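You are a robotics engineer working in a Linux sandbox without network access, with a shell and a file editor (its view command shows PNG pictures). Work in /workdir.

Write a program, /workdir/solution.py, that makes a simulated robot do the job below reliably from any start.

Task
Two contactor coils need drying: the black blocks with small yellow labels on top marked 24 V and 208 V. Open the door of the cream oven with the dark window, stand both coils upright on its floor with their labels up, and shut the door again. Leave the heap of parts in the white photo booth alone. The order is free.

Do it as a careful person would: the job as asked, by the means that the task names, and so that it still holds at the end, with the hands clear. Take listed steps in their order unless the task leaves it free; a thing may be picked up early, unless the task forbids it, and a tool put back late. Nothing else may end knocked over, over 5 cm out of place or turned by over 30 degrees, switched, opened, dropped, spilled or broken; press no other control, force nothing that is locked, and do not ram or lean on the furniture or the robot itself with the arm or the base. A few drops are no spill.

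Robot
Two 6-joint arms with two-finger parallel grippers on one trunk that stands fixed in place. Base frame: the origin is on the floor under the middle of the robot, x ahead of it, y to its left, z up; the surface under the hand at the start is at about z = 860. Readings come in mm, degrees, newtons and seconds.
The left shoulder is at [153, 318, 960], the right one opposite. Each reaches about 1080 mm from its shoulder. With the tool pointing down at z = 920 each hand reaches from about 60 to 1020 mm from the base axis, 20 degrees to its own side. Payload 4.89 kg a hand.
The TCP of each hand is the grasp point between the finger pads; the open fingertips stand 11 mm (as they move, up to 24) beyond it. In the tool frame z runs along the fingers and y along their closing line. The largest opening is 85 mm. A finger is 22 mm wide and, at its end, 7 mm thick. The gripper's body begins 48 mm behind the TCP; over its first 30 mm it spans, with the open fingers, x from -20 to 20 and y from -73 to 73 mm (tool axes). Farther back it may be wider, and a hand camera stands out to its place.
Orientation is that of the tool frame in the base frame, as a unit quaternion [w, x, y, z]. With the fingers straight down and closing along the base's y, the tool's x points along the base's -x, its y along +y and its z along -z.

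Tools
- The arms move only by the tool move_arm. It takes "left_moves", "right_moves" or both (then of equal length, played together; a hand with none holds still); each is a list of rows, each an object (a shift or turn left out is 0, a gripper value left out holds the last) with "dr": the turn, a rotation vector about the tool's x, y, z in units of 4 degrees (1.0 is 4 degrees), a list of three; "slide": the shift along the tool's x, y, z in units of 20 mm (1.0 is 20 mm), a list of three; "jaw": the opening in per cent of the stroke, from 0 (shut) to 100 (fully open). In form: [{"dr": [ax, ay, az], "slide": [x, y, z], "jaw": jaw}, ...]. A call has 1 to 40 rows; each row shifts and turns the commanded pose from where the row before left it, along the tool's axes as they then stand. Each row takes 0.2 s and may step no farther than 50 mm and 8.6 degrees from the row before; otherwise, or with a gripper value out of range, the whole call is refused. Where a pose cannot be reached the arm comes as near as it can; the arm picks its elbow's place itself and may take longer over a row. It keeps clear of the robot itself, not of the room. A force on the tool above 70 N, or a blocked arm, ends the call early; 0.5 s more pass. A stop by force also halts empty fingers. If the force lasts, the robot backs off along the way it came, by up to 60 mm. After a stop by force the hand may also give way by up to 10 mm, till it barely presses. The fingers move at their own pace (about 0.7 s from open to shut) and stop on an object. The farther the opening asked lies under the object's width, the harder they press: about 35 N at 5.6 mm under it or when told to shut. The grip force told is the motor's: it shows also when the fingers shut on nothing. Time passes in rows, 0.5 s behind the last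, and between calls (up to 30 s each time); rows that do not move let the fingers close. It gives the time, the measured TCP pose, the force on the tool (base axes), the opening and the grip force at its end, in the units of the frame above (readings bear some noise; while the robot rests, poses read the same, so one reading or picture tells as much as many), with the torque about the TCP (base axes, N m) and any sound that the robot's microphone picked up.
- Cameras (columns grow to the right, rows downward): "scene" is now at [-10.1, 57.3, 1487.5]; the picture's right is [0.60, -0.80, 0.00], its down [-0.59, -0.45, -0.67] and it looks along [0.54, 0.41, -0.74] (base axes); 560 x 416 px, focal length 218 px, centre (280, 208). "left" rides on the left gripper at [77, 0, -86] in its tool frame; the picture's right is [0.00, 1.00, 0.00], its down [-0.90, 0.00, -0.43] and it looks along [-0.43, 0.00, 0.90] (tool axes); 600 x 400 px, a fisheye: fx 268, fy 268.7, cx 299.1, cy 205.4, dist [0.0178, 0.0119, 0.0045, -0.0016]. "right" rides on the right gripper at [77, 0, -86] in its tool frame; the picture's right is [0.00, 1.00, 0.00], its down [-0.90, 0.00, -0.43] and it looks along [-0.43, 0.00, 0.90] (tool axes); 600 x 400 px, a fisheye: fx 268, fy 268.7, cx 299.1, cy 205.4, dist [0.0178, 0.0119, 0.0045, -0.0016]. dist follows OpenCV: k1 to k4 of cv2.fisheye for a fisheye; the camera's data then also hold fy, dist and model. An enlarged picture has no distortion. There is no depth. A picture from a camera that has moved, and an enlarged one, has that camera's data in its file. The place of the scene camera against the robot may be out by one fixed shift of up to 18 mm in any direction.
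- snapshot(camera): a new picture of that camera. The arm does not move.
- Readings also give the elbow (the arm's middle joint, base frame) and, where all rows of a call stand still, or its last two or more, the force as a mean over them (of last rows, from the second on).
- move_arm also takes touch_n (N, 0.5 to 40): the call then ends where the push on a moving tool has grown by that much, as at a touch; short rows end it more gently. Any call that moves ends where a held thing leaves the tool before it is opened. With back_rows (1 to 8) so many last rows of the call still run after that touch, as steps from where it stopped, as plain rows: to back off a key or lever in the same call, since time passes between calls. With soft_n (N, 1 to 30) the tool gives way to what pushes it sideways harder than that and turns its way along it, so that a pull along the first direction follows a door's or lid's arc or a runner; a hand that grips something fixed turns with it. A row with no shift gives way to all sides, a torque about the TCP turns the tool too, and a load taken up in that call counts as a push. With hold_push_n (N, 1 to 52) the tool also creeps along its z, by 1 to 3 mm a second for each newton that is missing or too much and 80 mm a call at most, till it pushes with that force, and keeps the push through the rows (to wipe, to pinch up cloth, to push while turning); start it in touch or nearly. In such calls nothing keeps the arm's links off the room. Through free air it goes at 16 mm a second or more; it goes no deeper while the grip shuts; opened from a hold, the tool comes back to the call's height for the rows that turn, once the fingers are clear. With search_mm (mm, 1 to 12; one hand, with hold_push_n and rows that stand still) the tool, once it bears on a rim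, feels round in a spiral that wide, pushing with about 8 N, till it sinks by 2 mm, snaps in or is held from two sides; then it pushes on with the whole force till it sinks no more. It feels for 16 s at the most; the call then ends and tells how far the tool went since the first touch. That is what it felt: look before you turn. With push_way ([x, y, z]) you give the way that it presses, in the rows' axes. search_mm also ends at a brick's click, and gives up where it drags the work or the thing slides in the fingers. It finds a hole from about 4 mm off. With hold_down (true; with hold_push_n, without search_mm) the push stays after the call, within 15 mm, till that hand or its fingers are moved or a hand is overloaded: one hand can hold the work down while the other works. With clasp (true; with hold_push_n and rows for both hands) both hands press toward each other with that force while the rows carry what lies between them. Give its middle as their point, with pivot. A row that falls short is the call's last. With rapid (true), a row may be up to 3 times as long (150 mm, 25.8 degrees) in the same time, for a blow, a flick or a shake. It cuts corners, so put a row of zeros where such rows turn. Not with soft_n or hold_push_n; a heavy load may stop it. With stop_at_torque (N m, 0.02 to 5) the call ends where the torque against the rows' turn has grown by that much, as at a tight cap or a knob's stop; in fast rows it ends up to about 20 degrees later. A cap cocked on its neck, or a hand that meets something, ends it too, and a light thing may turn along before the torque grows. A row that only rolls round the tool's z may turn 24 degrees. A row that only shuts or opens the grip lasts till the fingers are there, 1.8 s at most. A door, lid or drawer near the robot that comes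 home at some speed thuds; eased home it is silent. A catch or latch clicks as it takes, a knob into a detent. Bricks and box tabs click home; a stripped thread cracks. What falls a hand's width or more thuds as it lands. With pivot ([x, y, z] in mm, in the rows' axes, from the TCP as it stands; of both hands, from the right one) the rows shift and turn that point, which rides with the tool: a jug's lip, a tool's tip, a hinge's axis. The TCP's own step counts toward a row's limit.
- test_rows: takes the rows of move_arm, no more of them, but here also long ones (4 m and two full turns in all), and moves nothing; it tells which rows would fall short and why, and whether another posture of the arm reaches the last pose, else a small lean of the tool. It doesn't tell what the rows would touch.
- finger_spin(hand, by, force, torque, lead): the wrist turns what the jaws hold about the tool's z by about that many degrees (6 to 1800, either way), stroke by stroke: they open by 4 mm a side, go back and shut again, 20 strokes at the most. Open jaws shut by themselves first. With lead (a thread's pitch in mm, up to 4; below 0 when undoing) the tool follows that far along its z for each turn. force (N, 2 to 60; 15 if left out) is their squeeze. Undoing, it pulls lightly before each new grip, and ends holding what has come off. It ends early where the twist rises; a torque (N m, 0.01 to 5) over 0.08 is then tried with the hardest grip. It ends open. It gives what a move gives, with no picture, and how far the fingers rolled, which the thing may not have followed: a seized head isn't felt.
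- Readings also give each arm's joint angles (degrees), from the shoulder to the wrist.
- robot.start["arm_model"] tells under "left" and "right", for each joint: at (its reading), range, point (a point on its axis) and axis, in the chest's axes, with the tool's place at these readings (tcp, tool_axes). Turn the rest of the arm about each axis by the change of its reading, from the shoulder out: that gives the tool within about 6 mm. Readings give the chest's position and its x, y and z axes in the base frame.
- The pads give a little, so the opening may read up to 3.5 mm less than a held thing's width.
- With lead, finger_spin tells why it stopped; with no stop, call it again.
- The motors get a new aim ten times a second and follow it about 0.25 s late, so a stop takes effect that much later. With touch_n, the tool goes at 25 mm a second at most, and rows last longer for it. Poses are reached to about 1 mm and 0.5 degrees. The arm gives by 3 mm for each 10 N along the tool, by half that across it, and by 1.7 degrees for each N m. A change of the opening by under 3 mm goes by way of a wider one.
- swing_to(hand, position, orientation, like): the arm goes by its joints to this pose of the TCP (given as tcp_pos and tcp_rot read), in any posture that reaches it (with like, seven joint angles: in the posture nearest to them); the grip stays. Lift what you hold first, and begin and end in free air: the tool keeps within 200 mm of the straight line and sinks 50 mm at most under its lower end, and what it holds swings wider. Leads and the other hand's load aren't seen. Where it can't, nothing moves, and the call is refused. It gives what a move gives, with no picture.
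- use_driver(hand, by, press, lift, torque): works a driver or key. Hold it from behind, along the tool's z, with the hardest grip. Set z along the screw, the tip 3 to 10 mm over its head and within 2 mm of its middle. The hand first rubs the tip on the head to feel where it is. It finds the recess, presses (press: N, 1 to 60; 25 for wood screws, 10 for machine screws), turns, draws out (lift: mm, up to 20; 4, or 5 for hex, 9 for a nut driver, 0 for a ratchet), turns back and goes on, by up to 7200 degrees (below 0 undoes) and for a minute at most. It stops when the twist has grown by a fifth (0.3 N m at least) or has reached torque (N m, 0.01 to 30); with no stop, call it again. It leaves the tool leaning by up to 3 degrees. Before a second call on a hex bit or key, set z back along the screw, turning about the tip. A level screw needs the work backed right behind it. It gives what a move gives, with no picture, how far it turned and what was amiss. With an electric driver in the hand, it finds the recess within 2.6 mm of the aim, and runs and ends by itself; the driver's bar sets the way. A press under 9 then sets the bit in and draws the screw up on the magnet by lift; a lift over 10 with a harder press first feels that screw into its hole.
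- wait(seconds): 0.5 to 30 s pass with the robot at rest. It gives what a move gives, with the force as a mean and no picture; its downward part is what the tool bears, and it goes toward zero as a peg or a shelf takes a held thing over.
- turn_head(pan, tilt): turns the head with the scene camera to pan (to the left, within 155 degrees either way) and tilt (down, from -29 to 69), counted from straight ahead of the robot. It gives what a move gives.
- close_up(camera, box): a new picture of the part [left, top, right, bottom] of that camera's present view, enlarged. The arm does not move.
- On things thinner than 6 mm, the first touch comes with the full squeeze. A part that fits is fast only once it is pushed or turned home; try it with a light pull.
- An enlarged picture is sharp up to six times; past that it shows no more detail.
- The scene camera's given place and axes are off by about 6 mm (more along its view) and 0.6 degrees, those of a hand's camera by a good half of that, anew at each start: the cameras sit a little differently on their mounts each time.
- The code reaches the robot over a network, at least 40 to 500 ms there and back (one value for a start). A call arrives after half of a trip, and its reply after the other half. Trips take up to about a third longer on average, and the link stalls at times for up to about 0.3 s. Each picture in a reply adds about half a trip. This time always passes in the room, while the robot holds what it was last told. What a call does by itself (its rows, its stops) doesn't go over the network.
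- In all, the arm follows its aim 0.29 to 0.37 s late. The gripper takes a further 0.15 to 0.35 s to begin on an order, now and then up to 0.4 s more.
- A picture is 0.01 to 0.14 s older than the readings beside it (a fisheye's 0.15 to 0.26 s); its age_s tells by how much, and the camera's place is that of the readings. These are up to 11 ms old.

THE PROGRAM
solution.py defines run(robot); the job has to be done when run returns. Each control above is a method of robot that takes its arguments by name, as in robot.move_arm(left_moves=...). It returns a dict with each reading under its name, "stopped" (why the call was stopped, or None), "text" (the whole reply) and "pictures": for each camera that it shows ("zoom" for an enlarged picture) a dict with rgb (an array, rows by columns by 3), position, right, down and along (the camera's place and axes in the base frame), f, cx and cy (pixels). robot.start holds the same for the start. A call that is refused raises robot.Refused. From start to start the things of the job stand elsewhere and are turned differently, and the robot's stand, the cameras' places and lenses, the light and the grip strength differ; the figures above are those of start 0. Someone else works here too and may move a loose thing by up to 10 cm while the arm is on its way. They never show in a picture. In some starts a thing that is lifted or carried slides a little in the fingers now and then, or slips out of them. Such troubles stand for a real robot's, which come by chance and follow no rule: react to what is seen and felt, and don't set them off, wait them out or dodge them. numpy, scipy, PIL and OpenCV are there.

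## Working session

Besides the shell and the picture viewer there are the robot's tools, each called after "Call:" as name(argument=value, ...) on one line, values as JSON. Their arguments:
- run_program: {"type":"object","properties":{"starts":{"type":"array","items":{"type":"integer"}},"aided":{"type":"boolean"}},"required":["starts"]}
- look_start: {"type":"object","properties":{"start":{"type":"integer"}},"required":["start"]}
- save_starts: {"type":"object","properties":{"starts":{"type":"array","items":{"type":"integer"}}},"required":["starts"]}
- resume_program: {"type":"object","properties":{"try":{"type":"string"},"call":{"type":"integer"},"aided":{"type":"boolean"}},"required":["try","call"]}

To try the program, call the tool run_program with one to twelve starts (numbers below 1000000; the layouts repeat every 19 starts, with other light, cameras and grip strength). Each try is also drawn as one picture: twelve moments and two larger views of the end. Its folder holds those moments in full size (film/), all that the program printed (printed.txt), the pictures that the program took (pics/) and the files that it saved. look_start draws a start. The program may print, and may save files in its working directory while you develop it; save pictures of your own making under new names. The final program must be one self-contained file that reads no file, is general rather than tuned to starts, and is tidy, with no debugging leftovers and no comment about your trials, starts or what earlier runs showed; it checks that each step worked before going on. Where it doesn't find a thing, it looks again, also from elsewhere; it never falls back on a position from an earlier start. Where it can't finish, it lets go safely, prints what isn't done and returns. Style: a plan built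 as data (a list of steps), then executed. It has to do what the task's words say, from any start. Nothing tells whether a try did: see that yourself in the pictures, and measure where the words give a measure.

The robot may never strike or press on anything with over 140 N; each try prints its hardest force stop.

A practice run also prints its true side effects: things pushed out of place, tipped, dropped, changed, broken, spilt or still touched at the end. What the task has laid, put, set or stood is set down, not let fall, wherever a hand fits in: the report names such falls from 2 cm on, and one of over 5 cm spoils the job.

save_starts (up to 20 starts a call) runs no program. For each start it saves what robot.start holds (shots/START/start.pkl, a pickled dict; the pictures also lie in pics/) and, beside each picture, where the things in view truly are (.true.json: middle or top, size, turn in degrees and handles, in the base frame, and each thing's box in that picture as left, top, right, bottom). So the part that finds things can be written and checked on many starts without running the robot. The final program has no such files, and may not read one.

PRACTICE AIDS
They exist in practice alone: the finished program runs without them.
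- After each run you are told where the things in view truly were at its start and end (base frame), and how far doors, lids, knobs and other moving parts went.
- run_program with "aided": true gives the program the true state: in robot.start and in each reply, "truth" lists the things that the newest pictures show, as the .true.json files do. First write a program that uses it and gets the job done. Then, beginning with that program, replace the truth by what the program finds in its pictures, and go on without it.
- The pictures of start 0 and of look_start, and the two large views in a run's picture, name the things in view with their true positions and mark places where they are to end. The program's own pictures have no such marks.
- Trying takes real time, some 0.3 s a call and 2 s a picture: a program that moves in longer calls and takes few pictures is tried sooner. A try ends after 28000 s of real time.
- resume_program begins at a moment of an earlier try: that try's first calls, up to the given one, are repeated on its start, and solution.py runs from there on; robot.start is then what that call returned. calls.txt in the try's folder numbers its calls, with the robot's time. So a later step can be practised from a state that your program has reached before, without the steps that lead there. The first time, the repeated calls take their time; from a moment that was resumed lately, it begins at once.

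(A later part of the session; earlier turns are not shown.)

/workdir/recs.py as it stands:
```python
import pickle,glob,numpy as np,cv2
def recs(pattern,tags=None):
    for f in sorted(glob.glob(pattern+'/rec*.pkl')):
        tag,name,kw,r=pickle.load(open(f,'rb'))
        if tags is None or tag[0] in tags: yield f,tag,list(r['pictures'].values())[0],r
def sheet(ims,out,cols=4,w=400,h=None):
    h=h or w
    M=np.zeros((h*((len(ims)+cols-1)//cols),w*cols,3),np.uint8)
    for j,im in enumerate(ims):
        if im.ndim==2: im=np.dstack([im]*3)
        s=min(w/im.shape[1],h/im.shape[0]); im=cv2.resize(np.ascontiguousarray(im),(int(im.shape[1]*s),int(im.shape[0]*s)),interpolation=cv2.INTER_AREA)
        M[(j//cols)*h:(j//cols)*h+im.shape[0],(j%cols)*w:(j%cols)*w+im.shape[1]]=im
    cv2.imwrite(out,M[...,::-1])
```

```bash
cd /workdir && cat src/c_see.py
```

```text
# ---------------------------------------------------------------- pictures

class View:
    """A picture with its camera. Parts hidden by the given spheres count for nothing."""

    def __init__(self, picture, shift=0.0, blocked_by=()):
        self.rgb = picture["rgb"].astype(np.float32)
        self.position = np.array(picture["position"], float) + shift
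        self.axes = np.array([picture["right"], picture["down"], picture["along"]], float).T
        self.focal = np.array([picture["f"], picture.get("fy", picture["f"])])
        self.centre = np.array([picture["cx"], picture["cy"]]) - 0.5
        self.dist = picture["dist"] if picture.get("model") == "fisheye" else None
        self.blurred = {}
        self.usable = np.ones(self.rgb.shape[:2], np.uint8)
        if self.dist is not None:
            rows, columns = np.indices(self.usable.shape)
            self.usable[np.hypot(columns - self.centre[0], rows - self.centre[1]) > 1.1 * self.focal[0]] = 0
        self.usable[[0, -1]] = self.usable[:, [0, -1]] = 0
        typical = np.median(self.rgb[self.usable > 0], axis=0)
        turns = np.linspace(0, 2 * np.pi, 12, endpoint=False)[:, None]
        for *centre, radius in blocked_by:
            ray = centre - self.position
            if unit(ray) @ self.axes[:, 2] > 0.3 and length(ray) > radius + 15:
                a = unit(np.cross(ray, self.axes[:, 1]))
                rim = centre + (radius + 4) * (a * np.cos(turns) + np.cross(unit(ray), a) * np.sin(turns))
                self.fill(self.usable, rim, 0)
        if self.usable.any():
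            typical = np.median(self.rgb[self.usable > 0], axis=0)
        self.tint = self.rgb / (typical + 1)

    def project(self, points):
        local = (points - self.position) @ self.axes
        flat = local[..., :2] / np.maximum(local[..., 2:], 1e-3)
        if self.dist is not None:
            radius = length(flat)[..., None] + 1e-9
            angle = np.minimum(np.arctan(radius), 1.5)
            flat = flat / radius * angle * np.polyval([*self.dist[::-1], 1], angle ** 2)
        return self.centre + self.focal * flat

    def fill(self, mask, points, value):
        cv2.fillConvexPoly(mask, cv2.convexHull(np.rint(self.project(points)).clip(-3e4, 3e4).astype(np.int32)), value)

    def cover(self, boxes, margin):
        """The pixels on which the boxes appear."""
        mask = np.zeros_like(self.usable)
        for box in boxes:
            self.fill(mask, Box(box.centre, box.axes, box.half + margin).spheres(0)[:, :3], 1)
        return mask > 0

    @staticmethod
    def pick(image, pixels):
        """The image's nearest values at the pixels."""
        at = np.clip(np.rint(pixels), 0, np.array(image.shape[1::-1]) - 1).astype(int)
        return image[at[..., 1], at[..., 0]]

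    def brightness(self, pixels, blur):
        blur = max(round(blur * 2) / 2, 0.5)
        if blur not in self.blurred:
            self.blurred[blur] = cv2.GaussianBlur(self.rgb.mean(axis=2), (0, 0), blur)
        places = np.moveaxis(pixels[..., ::-1], -1, 0)
        return ndimage.map_coordinates(self.blurred[blur], places, order=1, mode="nearest")

    def contrast(self, points, along, outward, reach, radius=0.0):
        """How much darker it is inside each edge than outside (-1 to 1), and whether it is in sight.

        The two sides are compared `reach` pixels from the edge; a radius makes the edge a rod's outline."""
        ray = points - self.position
        normal = unit(np.cross(along, ray))
        normal *= np.sign(np.sum(normal * outward, axis=-1, keepdims=True))
        edge, step = points + normal * radius, normal * (reach * length(ray) / self.focal[0])[..., None]
        inner, outer = self.project(edge - step), self.project(edge + step)
        dark, light = self.brightness(inner, reach / 2), self.brightness(outer, reach / 2)
        seen = self.pick(self.usable, inner) & self.pick(self.usable, outer)
        return np.tanh(4 * (light - dark) / (light + dark + 12)), seen


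def lattice(centre, steps, counts):
    """Trials around a centre: so many steps to each side, for each figure."""
    return centre + np.array(list(product(*[np.arange(-c, c + 1) * s for s, c in zip(steps, counts)])))


def best_of(score, trials, reach):
    scores = np.concatenate([score(trials[i:i + 1500], reach) for i in range(0, len(trials), 1500)])
    return trials[np.argmax(scores)], scores.max()


def search(score, trials, steps, reaches):
    """The best of the trials, improved by smaller and smaller steps. Returns it with its score."""
    guess, value = best_of(score, trials, reaches[0])
    steps = np.array(steps, float)
    for reach in reaches:
        for _ in range(12):
            better, value = best_of(score, lattice(guess, steps, (steps > 0).astype(int)), reach)
            if np.allclose(better, guess):
                break
            guess = better
        steps /= 2
    return guess, value


def edge_samples(segments):
    """Rows of point, direction, outward direction and radius along (from, to, outward, radius, count)."""
    rows = []
    for a, b, outward, radius, count in segments:
        a, b = np.array(a, float), np.array(b, float)
        rows += [[*(a + (b - a) * (i + 0.5) / count), *unit(b - a), *outward, radius] for i in range(count)]
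    return np.array(rows)


def edges_score(view, edges, origins, axes, reach):
    """The mean contrast of a set of edges, for each of several places and turns."""
    offsets, along, outward = [edges[:, i:i + 3] @ axes.transpose(0, 2, 1) for i in (0, 3, 6)]
    value, seen = view.contrast(origins[:, None] + offsets, along, outward, reach, edges[:, 9:])
    return (value * seen).sum(axis=1) / np.maximum(seen.sum(axis=1), 0.6 * len(edges))


def camera_offset(picture, point, axes, opening):
    """How far the hand's camera sits from its given place (tool axes), told by the open fingers."""
    view, y = View(picture), opening / 2
    edges = edge_samples([segment for s in (-1, 1) for segment in (
        ((-11, s * y, -24), (-11, s * y, 4), (-1, -s, 0), 0, 10),
        ((-5, s * y, 11), (5, s * y, 11), (0, -s, 1), 0, 8),
        ((10, s * (y + 1), 8.5), (10, s * (y + 6), 8.5), (1, 0, 1), 0, 5),
        ((11, s * (y + 7.5), -10), (11, s * (y + 7.5), 3), (1, s, 0), 0, 6))])

    def score(trials, reach):
        return edges_score(view, edges, point - trials @ axes.T, axes[None], reach)

    return search(score, lattice(0, (2, 2, 2), (6, 6, 6)), (2, 2, 2), (6, 4, 2, 1.5))


# ---------------------------------------------------------------- seeing the oven

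# Edges that are darker inside. The door: window, handle bar, lower and upper rim.
DOOR_EDGES = edge_samples([
    ((1, -165, 88), (1, -165, 172), (0, -1, 0), 0, 8), ((9, -34.7, 88), (9, -34.7, 120), (0, 1, 0), 0, 2),
    ((9, -155, 74.5), (9, -45, 74.5), (0, 0, -1), 0, 8), ((-7, -155, 184.2), (-7, -65, 184.2), (0, 0, 1), 0, 8),
    ((-38, -198, 88), (-38, -198, 168), (0, -1, 0), 4.1, 9), ((-38, -198, 88), (-38, -198, 168), (0, 1, 0), 4.1, 9),
    ((-7, -210, 38.3), (-7, -10, 38.3), (0, 0, 1), 0, 6), ((-7, -210, 220.2), (-7, -90, 220.2), (0, 0, 1), 0, 4)])
# The body: display, foot, corner and upper rim.
FRONT_EDGES = edge_samples([
    ((12, -288, 179), (12, -288, 196), (0, -1, 0), 0, 3), ((12, -223.3, 179), (12, -223.3, 196), (0, 1, 0), 0, 3),
    ((12, -285, 177.3), (12, -227, 177.3), (0, 0, -1), 0, 5), ((12, -285, 197.9), (12, -227, 197.9), (0, 0, 1), 0, 5),
    ((14, -295, 0), (14, -225, 0), (0, 0, -1), 0, 4), ((14, -297.5, 0), (14, -297.5, 90), (0, -1, 0), 0, 3),
    ((12, -260, 229.7), (12, -40, 229.7), (0, 0, 1), 0, 7)])
WINDOW_FRAME_DISPLAY = np.array([[0, -100, 130], [0, -100, 205], [12, -258, 190]])


def oven_score(view, trials, reach):
    """Trials are rows of the hinge's x, y and z and the yaw."""
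    return np.mean([edges_score(view, edges, trials[:, :3], spin(trials[:, 3]), reach)
                    for edges in (DOOR_EDGES, FRONT_EDGES)], axis=0)


def spot_oven(view):
    """The most oven-like place in the whole picture, with its score."""
    trials = lattice([850, 100, TABLE, 0], (12, 7, 0, 15), (32, 110, 0, 2))
    pixels = view.project(trials[:, None, :3] + WINDOW_FRAME_DISPLAY @ spin(trials[:, 3]).transpose(0, 2, 1))
    window, frame, display = view.brightness(pixels, 1).T
    trials = trials[view.pick(view.usable, pixels).all(axis=1) & (np.maximum(window, display) < 0.9 * frame)]
    if not len(trials):
        return None, 0.0
    (x, y, _, yaw), value = search(partial(oven_score, view), trials, (6, 4, 4, 6), (2, 1.5, 1))
    return Oven(np.array([x, y, TABLE]), yaw), value


def fit_oven(view, oven):
    """The shut oven's place near a rough guess, with its score."""
    trials = lattice([*oven.hinge, oven.yaw], (7, 5, 5, 4), (7, 8, 1, 2))
    (x, y, _, yaw), value = search(partial(oven_score, view), trials, (4, 4, 4, 2), (6, 4, 2.5, 1.5, 1.5))
    return Oven(np.array([x, y, TABLE]), yaw), value


def fit_door(view, oven):
    """How far the door stands open, with the fit's score."""
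    def score(trials, reach):
        return edges_score(view, DOOR_EDGES, oven.hinge[None], spin(oven.yaw - trials[:, 0]), reach)

    (swing,), value = search(score, np.arange(-2, 112.0)[:, None], (0.6,), (3, 2, 1.5))
    return swing, value


def table_edges(view, oven):
    """The table's front and left edge in the oven's frame, from the head's view."""
    trials = lattice([*oven.hinge, oven.yaw], (5, 4, 5, 0), (8, 8, 5, 0))
    seen, _ = search(partial(oven_score, view), trials, (2, 2, 2, 0), (1.5, 1))
    axes, found = spin([oven.yaw]), []
    for a, b, inward, places in (((0, -600, 0), (0, -50, 0), (1, 0, 0), np.arange(-800, -250, 3.0)),
                                 ((-400, 0, 0), (-50, 0, 0), (0, -1, 0), np.arange(300, 0, -3.0))):
        origins = seen[:3] + places[:, None] * np.abs(inward) @ axes[0].T
        steps = edges_score(view, edge_samples([(a, b, inward, 0, 40)]), origins, axes, 2.5)
        found.append(places[np.argmax(steps) if steps.max() > 0.25 else 0])
    return found


# ---------------------------------------------------------------- seeing coils and other things

def coil_edges():
    """The edges of a coil about its middle. Its foot is a little narrower than its head."""
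    segments = []
    for x, y in product((-1, 1), repeat=2):
        segments += [((24 * x, 10.1 * y, -34), (24 * x, 10.1 * y, -5), (x, y, 0), 0, 5),
                     ((25.6 * x, 10.1 * y, -2), (25.6 * x, 10.1 * y, 29), (x, y, 0), 0, 4)]
    for s, (half, z, end) in product((-1, 1), ((24, -34.6, -1), (25.2, 30.4, 1))):
        segments += [((-half, 10.1 * s, z), (half, 10.1 * s, z), (0, s, end), 0, 6),
                     ((half * s, -10, z), (half * s, 10, z), (s, 0, end), 0, 3)]
    return edge_samples(segments)


COIL_EDGES = coil_edges()
LABEL = lattice([0, 0, COIL[2] / 2], (1.2, 1.2, 0), (10, 8, 0))
# A coil stands, lies flat or lies on its narrow side.
POSTURES = Rotation.from_rotvec([[0, 0, 0], [90, 0, 0], [0, 90, 0]], degrees=True).as_matrix()
CELL = 5.0


def outline_score(views, centres, axes, reach):
    """How well a dark coil's outline fits the views, for each of several places and turns. Reach in mm."""
    offsets, along, outward = [COIL_EDGES[:, i:i + 3] @ axes.transpose(0, 2, 1) for i in (0, 3, 6)]
    points = centres[:, None] + offsets
    total = in_sight = whole = 0.0
    for view in views:
        ray = unit(points - view.position)
        facing = (ray @ axes) * COIL_EDGES[:, 6:9]
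        weight = (facing.min(axis=-1) < 0) * (facing.max(axis=-1) > 0) * length(np.cross(along, ray))
        pixels = reach * view.focal[0] / length(centres.mean(axis=0) - view.position)
        value, seen = view.contrast(points, along, outward, pixels)
        total = total + (value * weight * seen).sum(axis=1)
        in_sight, whole = in_sight + (weight * seen).sum(axis=1), whole + weight.sum(axis=1)
    return total / np.maximum(in_sight, 0.5 * whole)


def fit_coil(views, coil, doubt, turn, reaches):
    """A coil that rests as the given one does, within so many mm and degrees of it. Returns it with its score."""
    def score(trials, reach):
        return outline_score(views, coil.centre + trials * [1, 1, 0], spin(trials[:, 2]) @ coil.axes, reach)

    steps = reaches[0] * np.array([1, 1, 3])
    trials = lattice(0, steps, np.rint([doubt, doubt, turn] / steps))
    (x, y, yaw), value = search(score, trials, steps / 2 * [1, 1, turn > 0], reaches)
    return Box(coil.centre + [x, y, 0], spin(yaw) @ coil.axes, COIL / 2), value


def fit_any_coil(views, point, doubt, reaches):
    """The standing or lying coil that fits best near a point of its floor, with its score."""
    guesses = [Box(point + np.abs(axes[2]) @ COIL / 2 * UP, axes, COIL / 2) for axes in POSTURES]
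    return max((fit_coil(views, guess, doubt, 90, reaches) for guess in guesses), key=lambda fit: fit[1])


def fit_held(view, load, pose):
    """The coil in the fingers, which may have slid or turned between them. Returns it with its score."""
    axes = tool_axes(pose)
    ways = spin(pose[3]).T @ axes

    def placed(trials):
        turns = Rotation.from_rotvec(trials[:, 3:] * [0, 1, 0], degrees=True).as_matrix()
        return turns @ load.centre + trials[:, :3] @ ways, turns @ load.axes

    def score(trials, reach):
        centres, turned = placed(trials)
        unlikely = length(trials * [3, 1, 1, 0.7]) / 250
        return outline_score([view], pose[:3] + centres @ axes.T, axes @ turned, reach) - unlikely

    best, value = search(score, lattice(0, (5, 0, 2, 4), (2, 0, 10, 8)), (1, 1, 1, 2), (2, 1, 0.5, 0.3))
    centres, turned = placed(best[None])
    return Box(centres[0], turned[0], load.half), value


def label_strength(views, coil):
    """How yellow the coil's top is, in the view that shows it best."""
    points, best = coil.centre + LABEL @ coil.axes.T, 0.0
    for view in views:
        if unit(view.position - points[0]) @ coil.axes[:, 2] > 0.2:
            pixels = view.project(points)
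            red, green, blue = view.pick(view.tint, pixels).T
            yellow = (np.minimum(red, 1.3 * green) - blue) / (red + 0.15) * view.pick(view.usable, pixels)
            best = max(best, np.percentile(yellow, 85))
    return best


def label_outward(views, coil):
    """The lying coil, turned end for end if need be, so that its z points to the label."""
    flipped = Box(coil.centre, coil.axes * [-1, 1, -1], coil.half)
    return max(coil, flipped, key=partial(label_strength, views))


def dark_spots(views, points, count):
    """The places in a level grid of points that look most like a small dark thing from everywhere."""
    dark = seen = 0.0
    for view in views:
        pixels = view.project(points)
        usable = view.pick(view.usable, pixels)
        dark = dark + np.clip((0.65 - view.pick(view.tint, pixels).max(axis=-1)) / 0.3, 0, 1) * usable
        seen = seen + usable
    dark = dark / np.maximum(seen, 2)
    blob = ndimage.gaussian_filter(dark, 8 / CELL) - ndimage.gaussian_filter(dark, 30 / CELL)
    peaks = (blob == ndimage.maximum_filter(blob, int(36 / CELL))) & (blob > 0.15)
    return points[peaks][np.argsort(-blob[peaks])[:count]]


def bare_table(view):
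    """The pixels that show a wide, plain, grey surface, shaded or not."""
    grey = cv2.medianBlur(view.tint.mean(axis=2), 5)
    colour = np.ptp(cv2.GaussianBlur(view.tint, (0, 0), 1.0), axis=2)
    slope = np.hypot(*np.gradient(np.log(cv2.GaussianBlur(grey, (0, 0), 0.8) + 0.05)))
    glare = cv2.medianBlur(view.rgb.max(axis=2), 5) > 245
    things = (grey < 0.42) | (colour > 0.16 * grey + 0.03) | (slope > 0.06) | glare
    gaps, _ = ndimage.label(ndimage.binary_opening(~things, np.ones((7, 7))))
    return (np.bincount(gaps.ravel()) > 1500)[gaps] & (gaps > 0)


class Clutter:
    """The room that other things take up on the table: whatever no view sees past.

    The grid holds points of the table in the oven's frame, a cell apart."""

    def __init__(self, views, oven, grid, coils):
        self.oven, self.low = oven, grid[0, 0] + CELL * UP
        layers = np.arange(CELL, 150, CELL)
        points = oven.point(grid[:, :, None] + layers[:, None] * UP)
        free, votes = np.zeros(points.shape[:3], bool), 0
        for view in views:
            known, fixed = view.cover(coils, 4), view.cover(oven.body() + oven.leaf(), 4)
            pixels = view.project(points)
            free |= view.pick(bare_table(view) & ~fixed & ~known & (view.usable > 0), pixels)
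            votes = votes + view.pick(np.where(known, -1, ~fixed) * view.usable, pixels)
        heights = np.cumprod(~free & (votes >= 0), axis=2).sum(axis=2) * CELL
        for box in oven.body() + oven.leaf():
            heights[Box(np.append(box.centre[:2], TABLE), box.axes, box.half).distance(points[:, :, 0]) < 16] = 0
        disc = cv2.getStructuringElement(cv2.MORPH_ELLIPSE, (7, 7))
        self.heights = ndimage.grey_closing(ndimage.grey_opening(heights, 2), footprint=disc)
        taken = layers <= self.heights[..., None]
        self.field = ndimage.distance_transform_edt(~taken, sampling=CELL) if taken.any() else taken + 1000.0

    def distance(self, points):
        cells = (self.oven.local(points) - self.low) / CELL
        inside = np.clip(cells, 0, np.array(self.field.shape) - 1)
        near = ndimage.map_coordinates(self.field, np.moveaxis(inside, -1, 0), order=1)
        return np.hypot(near, CELL * length(cells - inside)) - CELL / 2
```

```bash
cd /workdir && cat src/d_hand.py src/e_work.py
```

```text
# ---------------------------------------------------------------- one hand

class Hand:
    """One arm of the robot with its camera: where it is, and the calls that move it."""

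    def __init__(self, robot, name):
        self.robot, self.name = robot, name
        self.arm = Arm(name, robot.start)
        self.reply = robot.start
        self.opening = self.width
        self.commanded = point, axes = self.place
        self.trail = [self.pose]
        self.camera = View(robot.start["pictures"][name])
        self.camera.position, self.camera.axes = (self.camera.position - point) @ axes, axes.T @ self.camera.axes
        self.camera_offset = np.zeros(3)

    @property
    def place(self):
        w, x, y, z = self.reply[self.name + "_tcp_rot"]
        return np.array(self.reply[self.name + "_tcp_pos"], float), Rotation.from_quat([x, y, z, w]).as_matrix()

    @property
    def pose(self):
        point, axes = self.place
        heading = heading_of(axes[:, 1]) - 90
        pitch = np.degrees(np.arctan2(-axes[2, 2], axes[:, 2] @ level(heading)))
        facing = self.arm.side * self.reply[self.name + "_joint angles"][0]
        return hand_pose(point, facing + wrap(heading - facing), pitch)

    @property
    def aim(self):
        return self.trail[-1]

    @property
    def width(self):
        return self.reply[self.name + "_width"]

    @property
    def force(self):
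        return length(np.array(self.reply[self.name + "_wrist_force"]))

    def spheres(self):
        return self.arm.spheres(self.pose, np.clip(self.width, 0, STROKE))

    def send(self, rows, opening=None, **options):
        if opening is not None:
            self.opening = min(opening, STROKE)
            rows[0]["jaw"] = float(100 * self.opening / STROKE)
        self.reply = self.robot.move_arm(**{self.name + "_moves": rows}, **options)
        if self.reply["stopped"] or (self.force < 5 and length(self.place[0] - self.commanded[0]) < 5):
            self.commanded = self.place
        return self.reply["stopped"]

    def jaw(self, opening):
        self.send([{}], opening)

    def follow(self, poses, step=30.0, opening=None, eased=True, **options):
        """Go through the poses. Returns why the robot stopped on the way, or None."""
        way = []
        for a, b in zip([self.aim, *poses], poses):
            count = int(span(a, b) / step * (1.3 if eased else 1.0)) + 1
            ticks = np.arange(1, count + 1) / count
            if eased:
                ticks = np.append(ticks - 0.3 * np.sin(2 * np.pi * ticks) / (2 * np.pi), 1.0)
            way += [a + t * (b - a) for t in ticks]
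        for first in range(0, len(way), 40):
            part, rows = way[first:first + 40], []
            before = point, axes = self.commanded
            for pose in part:
                turn = Rotation.from_matrix(axes.T @ tool_axes(pose)).as_rotvec(degrees=True)
                rows.append({"slide": ((pose[:3] - point) @ axes / 20).tolist(), "dr": (turn / 4).tolist()})
                point, axes = pose[:3], tool_axes(pose)
            try:
                self.commanded = point, axes
                stopped = self.send(rows, opening, **options)
            except self.robot.Refused as refusal:
                self.commanded = before
                return str(refusal)
            if stopped:
                self.trail += part[:np.argmin(span(np.array(part), self.pose))] + [self.pose]
                return stopped
            self.trail += part
        return None

    def retrace(self, mark, step=12.0):
        """Go back the way the hand came, to that entry of its trail."""
        way, self.trail = self.trail[mark:], self.trail[:mark] + [self.aim]
        self.follow(way[::-1], step=step, eased=False)

    def back_off(self, distance=50.0):
        far = np.flatnonzero(span(np.array(self.trail), self.pose) > distance)
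        self.retrace(far[-1] if len(far) else 0)

    def picture(self, target=None, size=0.0):
        """The camera's whole picture, or an enlargement of so many mm around a target."""
        if target is None:
            return self.robot.snapshot(camera=self.name)["pictures"][self.name]
        point, axes = self.place
        local = (target - point) @ axes
        half = size / 2 * self.camera.focal[0] / length(local - self.camera.position)
        limits = np.array(self.camera.usable.shape[::-1])
        middle = np.clip(self.camera.project(local), 20, limits - 20)
        box = np.clip([middle - half, middle + half], 0, limits).round().astype(int)
        return self.robot.close_up(camera=self.name, box=box.ravel().tolist())["pictures"]["zoom"]


# ---------------------------------------------------------------- getting about and looking round

# Places for the hand's camera, in the oven's frame.
OVEN_EYES = [(-262, -170, 266), (-300, -100, 300)]
CHAMBER_EYES = [(-215, -165, 235), (-200, -70, 190)]
TABLE_EYES = [[(-430, -70, 340), (-430, -420, 340), (-150, -460, 340), (-130, -130, 370)],
              [(-460, -220, 380), (-330, -600, 380), (-160, -330, 400), (-280, -20, 380), (-300, -280, 430)]]


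class Workplace:
    """What the robot knows of the table, and how the working hand gets about and looks round."""

    def __init__(self, robot):
        self.robot = robot
        self.hands = [Hand(robot, "left"), Hand(robot, "right")]
        self.hand, self.idle = self.hands
        self.oven = self.grid = self.clutter = None
        self.coils = []

    @property
    def stowed(self):
        return [coil for coil in self.coils if self.oven.holds(coil)]

    @property
    def waiting(self):
        return [coil for coil in self.coils if not self.oven.holds(coil)]

    def room(self, without=None, door=True):
        coils = [coil for coil in self.coils if coil is not without]
        boxes = self.oven.body() + (self.oven.leaf() if door else []) + coils
        return Room(self.hand.arm, boxes, self.idle.spheres(), self.clutter)

    def move(self, poses, **options):
        """Move the hand, and back off if it meets anything."""
        stopped = self.hand.follow(poses, **options)
        if stopped or self.hand.force > 12 or span(self.hand.pose, self.hand.aim) > 12:
            self.hand.back_off()
            raise Trouble(f"the arm did not get through: {stopped or 'it fell short'}")

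    def travel(self, goals, opening):
        """Take the empty hand by a free way to the first of the goals that has one."""
        room = self.room()
        for goal in goals:
            route = room.route(self.hand.aim, goal, max(opening, self.hand.opening))
            if route is not None:
                return self.move(route[1:], opening=opening)
        raise Trouble("no free way for the hand")

    def raise_hands(self):
        for hand in self.hands:
            home = hand_pose([370, -330 * hand.arm.side, 1230], 0, 90)
            if hand is self.hand and self.oven is not None:
                self.travel([home], STROKE)
            elif hand.follow([shifted(hand.aim, max(1200 - hand.aim[2], 0) * UP), home], opening=STROKE):
                raise Trouble(f"the {hand.name} hand could not be raised")

    def view(self, target=None, size=0.0):
        picture = self.hand.picture(target, size)
        shift = self.hand.place[1] @ self.hand.camera_offset
        return View(picture, shift, np.concatenate([hand.spheres() for hand in self.hands]))

    def face(self, eye, target, heading=0.0):
        """Bring the hand's camera as near the eye as it can go, with the target clear of the fingers."""
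        changes = lattice([0, 0, 30, 0, -10], (45, 45, 30, 30, 10), (3, 3, 1, 2, 1))
        changes = changes[np.argsort(length(changes * [1, 1, 1.2, 1.2, 1.5]))]
        eyes, headings = eye + changes[:, :3], self.oven.yaw + heading + changes[:, 3]
        rays = target - eyes
        ahead = np.sum(rays * level(headings), axis=1)
        poses = np.c_[eyes, headings, np.degrees(np.arctan2(-rays[:, 2], ahead)) + 8 + changes[:, 4]]
        poses[:, :3] -= tool_axes(poses) @ self.hand.camera.position
        poses = poses[np.abs(np.sum(unit(rays) * level(headings + 90), axis=1)) < 0.6]
        room = self.room()
        for first in range(0, len(poses), 100):
            batch = poses[first:first + 100]
            roomy = batch[room.gaps(batch, STROKE) > 30]
            if len(roomy):
                return self.travel(roomy[:3], STROKE)
        raise Trouble("no place for the hand to look from")

    def look(self, eye, target, size=None, heading=0.0):
        self.face(eye, target, heading)
        return self.view() if size is None else self.view(target, size)

    def find_oven(self):
        """Spot the oven with the head's camera, then measure its place with the nearer hand's."""
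        for pan, tilt in ((0, 40), (25, 35), (-25, 35), (50, 35), (-50, 35)):
            self.robot.turn_head(pan=pan, tilt=tilt)
            picture = self.robot.snapshot(camera="scene")["pictures"]["scene"]
            scene = View(picture, blocked_by=np.concatenate([hand.spheres() for hand in self.hands]))
            oven, score = spot_oven(scene)
            if score > 0.62:
                break
        else:
            raise Trouble("the oven is not to be seen")
        self.oven = oven
        self.hand, self.idle = sorted(self.hands, key=lambda hand: length(hand.arm.base - oven.point([0, -115, 0])))
        self.calibrate()
        for eye in OVEN_EYES:
            fitted, score = fit_oven(self.look(oven.point(eye), oven.point([0, -150, 125]), 370), oven)
            if score > 0.62:
                break
        else:
            raise Trouble("the oven's front could not be measured")
        self.oven = fitted
        front, left = table_edges(scene, fitted)
        ticks = np.arange(front + 15, 100, CELL), np.arange(-720, left - 15, CELL), [0.0]
        self.grid = np.stack(np.meshgrid(*ticks, indexing="ij"), axis=-1)[:, :, 0]

    def calibrate(self):
        """Find the camera's true place on the hand from the open fingers, seen against the table."""
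        for x, y in ((-380, -200), (-420, -120), (-420, -320)):
            self.face(self.oven.point([x, y, 380]), self.oven.point([x - 60, y, 0]))
            point, axes = self.hand.place
            self.hand.camera_offset, score = camera_offset(self.hand.picture(point, 140), point, axes, STROKE)
            if score > 0.6:
                return
        raise Trouble("the fingers could not be made out in the hand's picture")

    def see_door(self):
        """Measure the door's angle, from the side on which it should stand."""
        swing = min(self.oven.door, 70)
        eye, middle = self.oven.point(OVEN_EYES[0], swing), self.oven.point([0, -130, 125], self.oven.door)
        seen, score = fit_door(self.look(eye, middle, 420, -swing / 2), self.oven)
        if score > 0.45:
            self.oven.door = max(seen, 0.0)
        return score > 0.45

    def see_chamber(self):
        """The coils on the oven's floor."""
        views = [self.look(self.oven.point(eye), self.oven.point([50, -115, 75]), 250) for eye in CHAMBER_EYES]
        found = []
        while len(found) < 2:
            coil, score = fit_any_coil(views, self.oven.point([70, -115, OVEN_FLOOR]), 80, (6, 3, 2, 1))
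            coil = label_outward(views, coil) if coil.tilt > 45 else coil
            if score < 0.45 or (coil.tilt < 45 and label_strength(views, coil) < 0.1):
                break
            found.append(coil)
            for view in views:
                view.usable[view.cover([coil], 1)] = 0
        return found

    def survey(self):
        """Find both coils, and map what else stands on the table."""
        inside = self.see_chamber() if self.oven.door > 90 else []
        for eyes in TABLE_EYES:
            views = [self.look(self.oven.point(eye), self.oven.point((np.add(eye, [-280, -260, 0]) * [0.5, 0.5, 0])))
                     for eye in eyes]
            outside = self.coils_on_table(views)[:2 - len(inside)]
            if len(inside + outside) == 2:
                break
        self.coils = inside + outside
        self.clutter = Clutter(views, self.oven, self.grid, outside)
        if len(self.coils) < 2:
            raise Trouble("a coil is not to be seen")

    def coils_on_table(self, views):
        """Dark blocks of a coil's shape with a yellow label, the likeliest first."""
        found, body = [], self.oven.box(OVEN_WALLS[0])
        for spot in dark_spots(views, self.oven.point(self.grid + 12 * UP), 14):
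            if body.distance(spot) > 5 and all(coil.distance(spot) > 5 for _, coil in found):
                coil, score = fit_any_coil(views, np.append(spot[:2], TABLE), 15, (5, 3, 2))
                if score > 0.5 and (coil.tilt > 45 or label_strength(views, coil) > 0.12):
                    found.append((score, coil))
        coils = [coil for _, coil in sorted(found, key=lambda f: -f[0])]
        lying = (self.find_label(coil) for coil in coils if coil.tilt > 45)
        return [coil for coil in coils if coil.tilt < 45] + [coil for coil in lying if coil is not None]

    def find_label(self, coil):
        """Look at both ends of a lying block. None if neither bears a label."""
        views = [self.look(coil.centre + end * 140 * coil.axes[:, 2] + 250 * UP, coil.centre, 170) for end in (1, -1)]
        coil = label_outward(views, coil)
        return fit_coil(views, coil, 8, 9, (2, 1))[0] if label_strength(views, coil) > 0.12 else None

    def recheck(self, coil, view, turn):
        """Update the coil's place from a nearer view, which has to show it about where it was."""
        seen, score = fit_coil([view], coil, 10, turn, (2, 1.2, 0.8))
        if score < 0.55 or length(seen.centre - coil.centre) > 12:
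            raise Trouble("the coil is no longer where it was")
        coil.centre, coil.axes = seen.centre, seen.axes
```

```bash
cd /workdir && cat src/f_job.py src/z_debug.py rv.py
```

```text
# ---------------------------------------------------------------- the job

# Where a coil may be set down, in the oven's frame: depth, place across and the hand's heading.
FIRST_PLACES = list(product((62, 66), (-72, -66, -60), (20, 25, 30, 35)))
SECOND_PLACES = list(product((62, 66), (-150, -140, -132, -124, -116), (-5, 0, 5, 10, 15, 20))) + FIRST_PLACES
LOW_PITCHES = (31, 35)


class Job(Workplace):
    def __init__(self, robot):
        super().__init__(robot)
        self.grasp = self.load = self.picked_at = None

    # ---- the door

    def open_door(self):
        for coil in self.waiting:
            if self.oven.door_would_hit(coil):
                self.shift(coil, lambda placed, room: not self.oven.door_would_hit(placed))
        self.swing_door(DOOR_WIDE)
        self.see_door()
        if self.oven.door < DOOR_WIDE - 8:
            raise Trouble("the door is not wide open")

    def shut_door(self):
        self.swing_door(0.0)
        if not self.see_door() or self.oven.door > 2:
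            raise Trouble("the door is not shut")

    def door_hold(self, start, end):
        """The slant and pitch with which the hand swings the door most freely."""
        room = self.room(door=False)

        def merit(hold):
            poses = [handle_pose(self.oven, swing, *hold) for swing in np.linspace(start, end, 28)]
            gap = room.gaps(np.array([backed(poses[0], 60), *poses, backed(poses[-1], 60)]), 45).min()
            return gap > 3, min(gap, 15) - abs(hold[0] - 15) / 10 - abs(hold[1] - 45) / 5

        hold = max(product((0, 15, 30), (40, 45, 52, 60)), key=merit)
        if not merit(hold)[0]:
            raise Trouble("no room for the hand to swing the door")
        return hold

    def swing_door(self, end):
        """Take the handle and lead it round the hinge, slowly near the catch."""
        near = 5.0
        hold = self.door_hold(self.oven.door, end)
        grip = handle_pose(self.oven, self.oven.door, *hold)
        self.travel([backed(grip, 60)], 45)
        self.move([grip], step=14)
        self.hand.jaw(0)
        try:
            if not 5 < self.hand.width < 16:
                raise Trouble("the fingers missed the handle")
            if self.oven.door < near:
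                self.door_arc(hold, near, 1.5)
            self.door_arc(hold, max(end, near), 4.0)
            if end < near:
                poses = [handle_pose(self.oven, swing, *hold) for swing in np.arange(near, -1.6, -0.5)]
                self.hand.follow(poses, eased=False, touch_n=14)
                self.oven.door = 0.0
        finally:
            self.hand.jaw(45)
            self.hand.follow([backed(self.hand.aim, 60)], step=20)

    def door_arc(self, hold, end, pace):
        count = int(abs(end - self.oven.door) / pace * 1.4) + 2
        ticks = np.arange(1, count + 1) / count
        swings = self.oven.door + (end - self.oven.door) * (ticks - 0.7 * np.sin(2 * np.pi * ticks) / (2 * np.pi))
        stopped = self.hand.follow([handle_pose(self.oven, swing, *hold) for swing in swings], eased=False)
        self.oven.door = float(np.clip(self.oven.yaw + hold[0] - self.hand.pose[3], 0, 110))
        if stopped or self.hand.width < 5:
            raise Trouble(f"the door did not follow the hand: {stopped or 'the handle slipped out'}")

    # ---- choosing grasps and places

    def grasps(self, coil, pitches, room, least):
        """Grasps with at least so much room to spare, the best first."""
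        found = []
        across = heading_of(coil.axes[:, 0 if abs(coil.axes[2, 1]) > 0.9 else 1])
        for heading, pitch in product(across + np.arange(-450, 451, 180), pitches):
            if abs(heading) < 240:
                grasp = Grasp(coil, heading, pitch)
                gap = min(room.gap(grasp.way_in, grasp.opening), room.gap([grasp.pose, grasp.lifted], grasp.width))
                if gap >= least:
                    found.append((min(gap, 14) - span(self.hand.aim, grasp.pose) / 500, grasp))
        return [grasp for _, grasp in sorted(found, key=lambda f: -f[0])]

    def insertion(self, load, pitch, room):
        """The freest way into the chamber: its gap, the pose before it, and the pose with the coil on the floor."""
        best = (OUT_OF_REACH, None, None)
        for depth, across, heading in SECOND_PLACES if self.stowed else FIRST_PLACES:
            heading += self.oven.yaw
            rest = resting_pose(load, self.oven.point([depth, across, OVEN_FLOOR]), heading, pitch)
            hover = shifted(rest, HOVER * UP)
            for rise in (4, 30):
                entry = shifted(hover, rise * UP - 105 * level(heading))
                poses = trace([entry, hover], 20)
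                carried = attach(load.spheres(), poses)
                gap = min(room.gaps(np.vstack([poses, rest]), COIL[1] + 16).min(), room.gaps_of(carried[0]).min(),
                          room.gaps_of(carried + np.append(20 * UP, 0)).min())
                merit = gap + (depth - 62) / 3 - rise / 15
                if merit > best[0]:
                    best = (merit, entry, rest)
        return best

    def plan_stowing(self, coil):
        """A low grasp from which the coil can be carried into the chamber, or None."""
        if coil.tilt > 10:
            return None
        room = self.room(without=coil)
        grasps = self.grasps(coil, LOW_PITCHES, room, 6 if coil.bottom < TABLE + 10 else 1)
        plans = sorted(((*self.insertion(g.load, g.pose[4], room), g) for g in grasps), key=lambda p: -p[0])
        for gap, entry, _, grasp in plans:
            if gap > max(1, plans[0][0] - 5):
                route = room.route(grasp.lifted, entry, grasp.width, grasp.load)
                if route is not None and max(pose[2] for pose in route) < max(entry[2], grasp.lifted[2]) + 30:
                    return grasp
        return None

    def plan_shift(self, coil, wanted):
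        """A grasp from above, and a route to a spot before the oven at which the upright coil is as wanted."""
        room = self.room(without=coil)
        grasps = self.grasps(coil, (90, 70, 110, 55) if coil.tilt < 45 else (45, 55, 125, 135), room, 1)
        grasps = [grasp for grasp in grasps if 30 < upright_pitch(grasp.load) < 150]
        for x, y, turn in product((-110, -150, -200, -260, -320), (-130, -90, -170, -220), (20, 0, 45, -25, 75)):
            point, yaw = self.oven.point([x, y, 0]), self.oven.yaw + turn
            placed = Box(point + COIL[2] / 2 * UP, spin(yaw), COIL / 2)
            if not grasps or room.gaps_of(placed.spheres()).min() < 30 or not wanted(placed, room):
                continue
            for grasp in grasps[:4]:
                headings = yaw + (90 if grasp.width > COIL[1] else 0) + np.arange(-360, 361, 180)
                for heading in sorted(headings, key=lambda h: abs(h - grasp.pose[3]))[:2]:
                    rest = resting_pose(grasp.load, point, heading, upright_pitch(grasp.load))
                    if room.gap(way_out(rest, TABLE), grasp.opening) > 8:
                        route = room.route(grasp.lifted, shifted(rest, 22 * UP), grasp.width, grasp.load)
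                        if route is not None:
                            return grasp, route
        raise Trouble("no way to move the coil to a better place")

    # ---- handling a coil

    def inspect(self, coil):
        """Look at a coil on the table from close above before the hand goes down to it."""
        if coil.bottom < TABLE + 10:
            eye = coil.centre + 250 * UP - 60 * level(self.oven.yaw)
            self.recheck(coil, self.look(eye, coil.centre, 190), 9)

    def pick(self, coil, grasp):
        """Take the coil, unless a last look shows that it is no longer there."""
        self.travel(grasp.way_in[:1], grasp.opening)
        self.recheck(coil, self.view(coil.centre, 150), 0)
        grasp = Grasp(coil, *grasp.pose[3:])
        self.move(grasp.way_in, step=5, eased=False, touch_n=8)
        self.hand.jaw(0)
        if abs(self.hand.width + 1 - grasp.width) > 6:
            self.let_go(grasp.opening, coil.bottom)
            raise Trouble("the fingers missed the coil")
        self.coils = [other for other in self.coils if other is not coil]
        self.grasp, self.load, self.picked_at = grasp, grasp.load, len(self.hand.trail) - 1
        self.carry([grasp.lifted], step=10)

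    def carry(self, poses, step=22, **options):
        stopped = self.hand.follow(poses, step=step, **options)
        self.check_grip(stopped)
        if stopped or self.hand.force > 12 or span(self.hand.pose, self.hand.aim) > 12:
            raise Trouble(f"the coil met something on its way: {stopped or 'the arm fell short'}")

    def check_grip(self, stopped):
        if stopped:
            self.hand.jaw(0)
        if self.hand.width < self.grasp.width - 8:
            self.load = None
            raise Trouble("the coil slipped out of the fingers")

    def see_load(self):
        """Measure how the coil sits in the fingers now."""
        pose = self.hand.pose
        load, score = fit_held(self.view(self.load.carried_to(pose).centre, 130), self.load, pose)
        if score < 0.3:
            raise Trouble("the coil does not sit in the fingers as it did")
        self.load = load

    def set_down(self, floor, play):
        """Lower the coil until it touches, and let go."""
        above = self.load.carried_to(self.hand.pose).bottom - floor
        stopped = above > 16 and self.hand.follow([shifted(self.hand.aim, (12 - above) * UP)], step=4, eased=False, touch_n=5)
        if not stopped:
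            down = shifted(self.hand.aim, -(min(above, 16) + 12) * UP)
            stopped = self.hand.follow([down], step=1.2, eased=False, touch_n=5)
        self.check_grip(stopped)
        if not stopped:
            raise Trouble("the coil did not touch down")
        coil = self.load.carried_to(self.hand.pose)
        if coil.tilt < 45:
            coil = Box(np.append(coil.centre[:2], floor + COIL[2] / 2), spin(heading_of(coil.axes[:, 0])), coil.half)
        self.coils.append(coil)
        self.let_go(self.grasp.width + play, floor)

    def let_go(self, opening, floor):
        self.load = None
        self.hand.jaw(opening)
        self.move(way_out(self.hand.aim, floor)[1:], step=14)

    def shift(self, coil, wanted):
        """Stand the coil upright on the table before the oven."""
        self.inspect(coil)
        grasp, route = self.plan_shift(coil, wanted)
        self.pick(coil, grasp)
        self.carry(route[1:])
        self.see_load()
        if self.load.carried_to(self.hand.pose).tilt > 10:
            self.carry([hand_pose(self.hand.aim[:3], self.hand.aim[3], upright_pitch(self.load))])
        self.set_down(TABLE, 30)

    def stow(self, count):
        """See to it that so many coils stand in the oven."""
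        self.survey()
        if len(self.stowed) >= count:
            return
        waiting = sorted(self.waiting, key=lambda c: -self.oven.local(c.centre)[0])
        coil = next((c for c in waiting if self.plan_stowing(c)), None)
        if coil is None:
            self.shift(waiting[0], lambda placed, room: self.grasps(placed, LOW_PITCHES[:1], room, 10))
            coil = self.coils[-1]
        self.inspect(coil)
        grasp = self.plan_stowing(coil)
        if grasp is None:
            raise Trouble("no way to carry the coil into the oven")
        self.pick(coil, grasp)
        self.put_in()
        self.coils = self.see_chamber() + self.waiting
        if len(self.stowed) < count:
            raise Trouble("the coil does not stand in the oven")

    def put_in(self):
        room, pitch = self.room(), self.grasp.pose[4]
        gap, entry, _ = self.insertion(self.load, pitch, room)
        route = room.route(self.hand.aim, entry, self.grasp.width, self.load) if gap > -1 else None
        if route is None:
            raise Trouble("no way to carry the coil into the oven")
        self.carry(route[1:])
        self.see_load()
        gap, entry, rest = self.insertion(self.load, pitch, room)
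        if gap < -1 or self.load.carried_to(self.hand.pose).tilt > 16:
            raise Trouble("the coil has slid too far in the fingers")
        self.carry([entry], step=12)
        self.carry([shifted(rest, HOVER * UP)], step=5, eased=False, touch_n=8)
        self.set_down(TABLE + OVEN_FLOOR, 18)

    def recover(self):
        """After a trouble, put a coil that is still held back where it came from."""
        if self.load is None:
            return
        trail, start = np.array(self.hand.trail[self.picked_at:]), self.grasp.pose
        clear = np.flatnonzero(trail[:, 2] >= self.grasp.lifted[2] - 1)
        if len(clear):
            self.hand.retrace(self.picked_at + clear[0], step=20)
        floor = self.grasp.load.carried_to(start).bottom
        try:
            self.set_down(floor, 20)
        finally:
            if self.load is not None:
                self.let_go(self.grasp.opening, floor)


PLAN = [
    ("raise the hands", Job.raise_hands),
    ("find the oven", Job.find_oven),
    ("find the coils", Job.survey),
    ("open the door", Job.open_door),
    ("stand the first coil in the oven", partial(Job.stow, count=1)),
    ("stand the second coil in the oven", partial(Job.stow, count=2)),
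    ("shut the door", Job.shut_door),
    ("take the hands away", Job.raise_hands),
]
ATTEMPTS = 6


def succeeds(job, name, step):
    try:
        step(job)
    except (Trouble, job.robot.Refused) as trouble:
        print(f"{name}: {trouble}")
        return False
    return True


def execute(job, plan):
    for number, (name, step) in enumerate(plan):
        for _ in range(ATTEMPTS):
            if succeeds(job, name, step):
                break
            succeeds(job, "let go", Job.recover)
        else:
            succeeds(job, "take the hands away", Job.raise_hands)
            print("Not done: " + "; ".join(name for name, _ in plan[number:]))
            return
    print("Done: both coils stand in the oven and its door is shut.")


def run(robot):
    execute(Job(robot), PLAN)


import pickle, time, builtins, traceback
np.set_printoptions(precision=1, suppress=True, linewidth=200)
JOB = None
def log(*a):
    with open('log.txt', 'a') as f: builtins.print(*a, file=f)
def print(*a):
    log('PRINT', *a); builtins.print(*a)
class Rec:
    def __init__(s, robot): s.r = robot; s.start = robot.start; s.n = 0; s.truth = robot.start.get('truth'); s.Refused = robot.Refused; s.t = 0
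    def __getattr__(s, name):
        def call(**kw):
            r = getattr(s.r, name)(**kw); s.n += 1; s.t = r.get('t', s.t)
            if r.get('truth'): s.truth = r['truth']
            if r.get('stopped'): log('  stop', s.n, r['t'], r['stopped'][:110], 'F', r.get(JOB.hand.name + '_wrist_force'))
            if r.get('heard'): log('  heard', s.n, r['t'], r['heard'])
            if r.get('pictures'):
                who = [f.name for f in traceback.extract_stack() if f.name in ('calibrate', 'find_oven', 'see_door', 'see_chamber', 'survey', 'find_label', 'inspect', 'pick', 'see_load')][-1]
                h = JOB.hand
                pickle.dump(((who, h.name, h.pose, h.width, h.camera_offset, JOB.idle.pose, JOB.oven and vars(JOB.oven).copy(), JOB.grid is not None and JOB.grid[[0, -1], [0, -1]], getattr(JOB, 'load', None) and vars(JOB.load)), name, kw, r), open(f'rec{s.n:03d}.pkl', 'wb'))
            return r
        return call
def show(x):
    if isinstance(x, Box):
        out = f'Box({JOB.oven.local(x.centre)} yaw {heading_of(x.axes[:, 0]):.0f} tilt {x.tilt:.0f}'
        T = [t for t in (JOB.robot.truth or []) if t['name'] == 'contactor coil']
        if T:
            t = min(T, key=lambda t: length(t['centre'] - x.centre))
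            if length(t['centre'] - x.centre) < 130: out += f" ERR {x.centre - t['centre']} {wrap(heading_of(x.axes[:, 0]) - t['yaw'], 180):.0f} tt {t['tilt']}"
        return out + ')'
    if isinstance(x, Oven): return f'Oven({x.hinge[:2]} {x.yaw:.1f})'
    if isinstance(x, Grasp): return f'Grasp({x.pose})'
    if isinstance(x, (tuple, list)): return '[' + ', '.join(show(y) for y in x) + ']'
    if isinstance(x, (float, np.floating)): return f'{x:.2f}'
    return str(x)
def logged(f, name, fmt=None):
    def g(*a, **k):
        r = f(*a, **k); txt = fmt(r, *a) if fmt else show(r)
        if txt is not None: log(f'{JOB.robot.n:4d} {JOB.robot.t:6.1f}', name, txt)
        return r
    return g
for n in 'spot_oven fit_oven fit_door table_edges camera_offset'.split(): globals()[n] = logged(globals()[n], n)
fit_any_coil = logged(fit_any_coil, 'any', lambda r, v, *a: show(r) + f' lab {label_strength(v, label_outward(v, r[0])):.2f}' if r[1] > 0.42 else None)
fit_coil = logged(fit_coil, 'fit_coil', lambda r, v, c, d, t, re: show(r) + f' moved {r[0].centre - c.centre}' if t < 90 else None)
fit_held = logged(fit_held, 'held', lambda r, v, l, p: show(r[0].carried_to(p)) + f' {r[1]:.2f} before ' + show(l.carried_to(p)))
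for n in 'plan_stowing door_hold'.split(): setattr(Job, n, logged(getattr(Job, n), n))
Job.plan_shift = logged(Job.plan_shift, 'plan_shift', lambda r, *a: show(r[0]) + str(np.array(r[1]).round().tolist()))
Job.insertion = logged(Job.insertion, 'insertion', lambda r, s, *a: f'{r[0]:.1f} {r[2] is not None and (s.oven.local(r[2][:3]), r[2][3:], r[1][2] - r[2][2])}' if s.load is not None else None)
Job.door_arc = logged(Job.door_arc, 'arc', lambda r, s, *a: f'{s.oven.door:.1f} F {s.hand.force:.0f} w {s.hand.width}')
Job.set_down = logged(Job.set_down, 'set_down', lambda r, s, *a: show(s.coils[-1]))
_survey = Job.survey
def survey(s):
    try: _survey(s)
    finally:
        if s.clutter is not None: np.save(f'heights{s.robot.n:03d}.npy', s.clutter.heights.astype(np.uint8))
Job.survey = survey
PLAN[2] = (PLAN[2][0], survey)

def run(robot):
    global JOB
    JOB = Job(Rec(robot))
    execute(JOB, PLAN)
    log('cpu', time.process_time())
import time,json,sys,glob,pickle
exec(open('clean.py').read())
from recs import sheet
np.set_printoptions(precision=1,suppress=True,linewidth=170)
_st=pickle.load(open('shots/0/start.pkl','rb')); ARMS={n:Arm(n,_st) for n in ('left','right')}
class R:
    def __init__(s,f):
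        tag,s.name,s.kw,s.r=pickle.load(open(f,'rb')); s.n=int(f[-7:-4]); s.f=f
        s.who,s.hand,s.pose,s.width,s.off,s.idle,ov,s.grid,ld=tag
        s.oven=Oven(**ov) if ov else None; s.load=Box(**ld) if ld else None; s.pic=list(s.r['pictures'].values())[0]
        s.coils=[t for t in s.r.get('truth',[]) if t['name']=='contactor coil']
    def view(s):
        other='left' if s.hand=='right' else 'right'
        return View(s.pic,tool_axes(s.pose)@s.off,np.concatenate([ARMS[s.hand].spheres(s.pose,min(s.width,85)),ARMS[other].spheres(s.idle,85)]))
    def mkgrid(s):
        (x0,y0,_),(x1,y1,_)=s.grid
        return np.stack(np.meshgrid(np.arange(x0,x1+1,CELL),np.arange(y0,y1+1,CELL),[0.],indexing='ij'),-1)[:,:,0]
def rd(d,n): return R(f'{d}/rec{n:03d}.pkl')
def rs(d,who=None):
    for f in sorted(glob.glob(d+'/rec*.pkl')):
        r=R(f)
        if who is None or r.who in who: yield r
def tb(t): return Box(np.array(t['centre'],float)-[0,0,.4],spin(t['yaw']),COIL/2)
def gam(im,g=.7): return np.clip(255*(im/255.)**g,0,255).astype(np.uint8)
def outline(v,c,im,col=(255,0,0)):
    pts=c.centre+COIL_EDGES[:,:3]@c.axes.T; facing=((pts-v.position)@c.axes)*COIL_EDGES[:,6:9]; sil=(facing.min(1)<0)&(facing.max(1)>0)
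    for p in v.project(pts[sil]): cv2.circle(im,tuple(np.rint(p).astype(int).clip(-999,999)),2,col,-1)
    return im
if __name__=='__main__':
    d=glob.glob('runs/'+sys.argv[1])[-1]; ims=[]
    for n in sys.argv[2:]:
        r=rd(d,int(n)); im=gam(r.pic['rgb'],.8); cv2.putText(im,f'{n} {r.who}',(5,25),0,.9,(255,0,0),2); ims.append(im)
        print(n,r.who,r.oven.local(r.pose[:3]),r.pose[3:],[(r.oven.local(np.array(t['centre'])).round().tolist(),t['yaw'],t['tilt']) for t in r.coils])
    sheet(ims,'pics/a.png',min(4,len(ims)),400)
```

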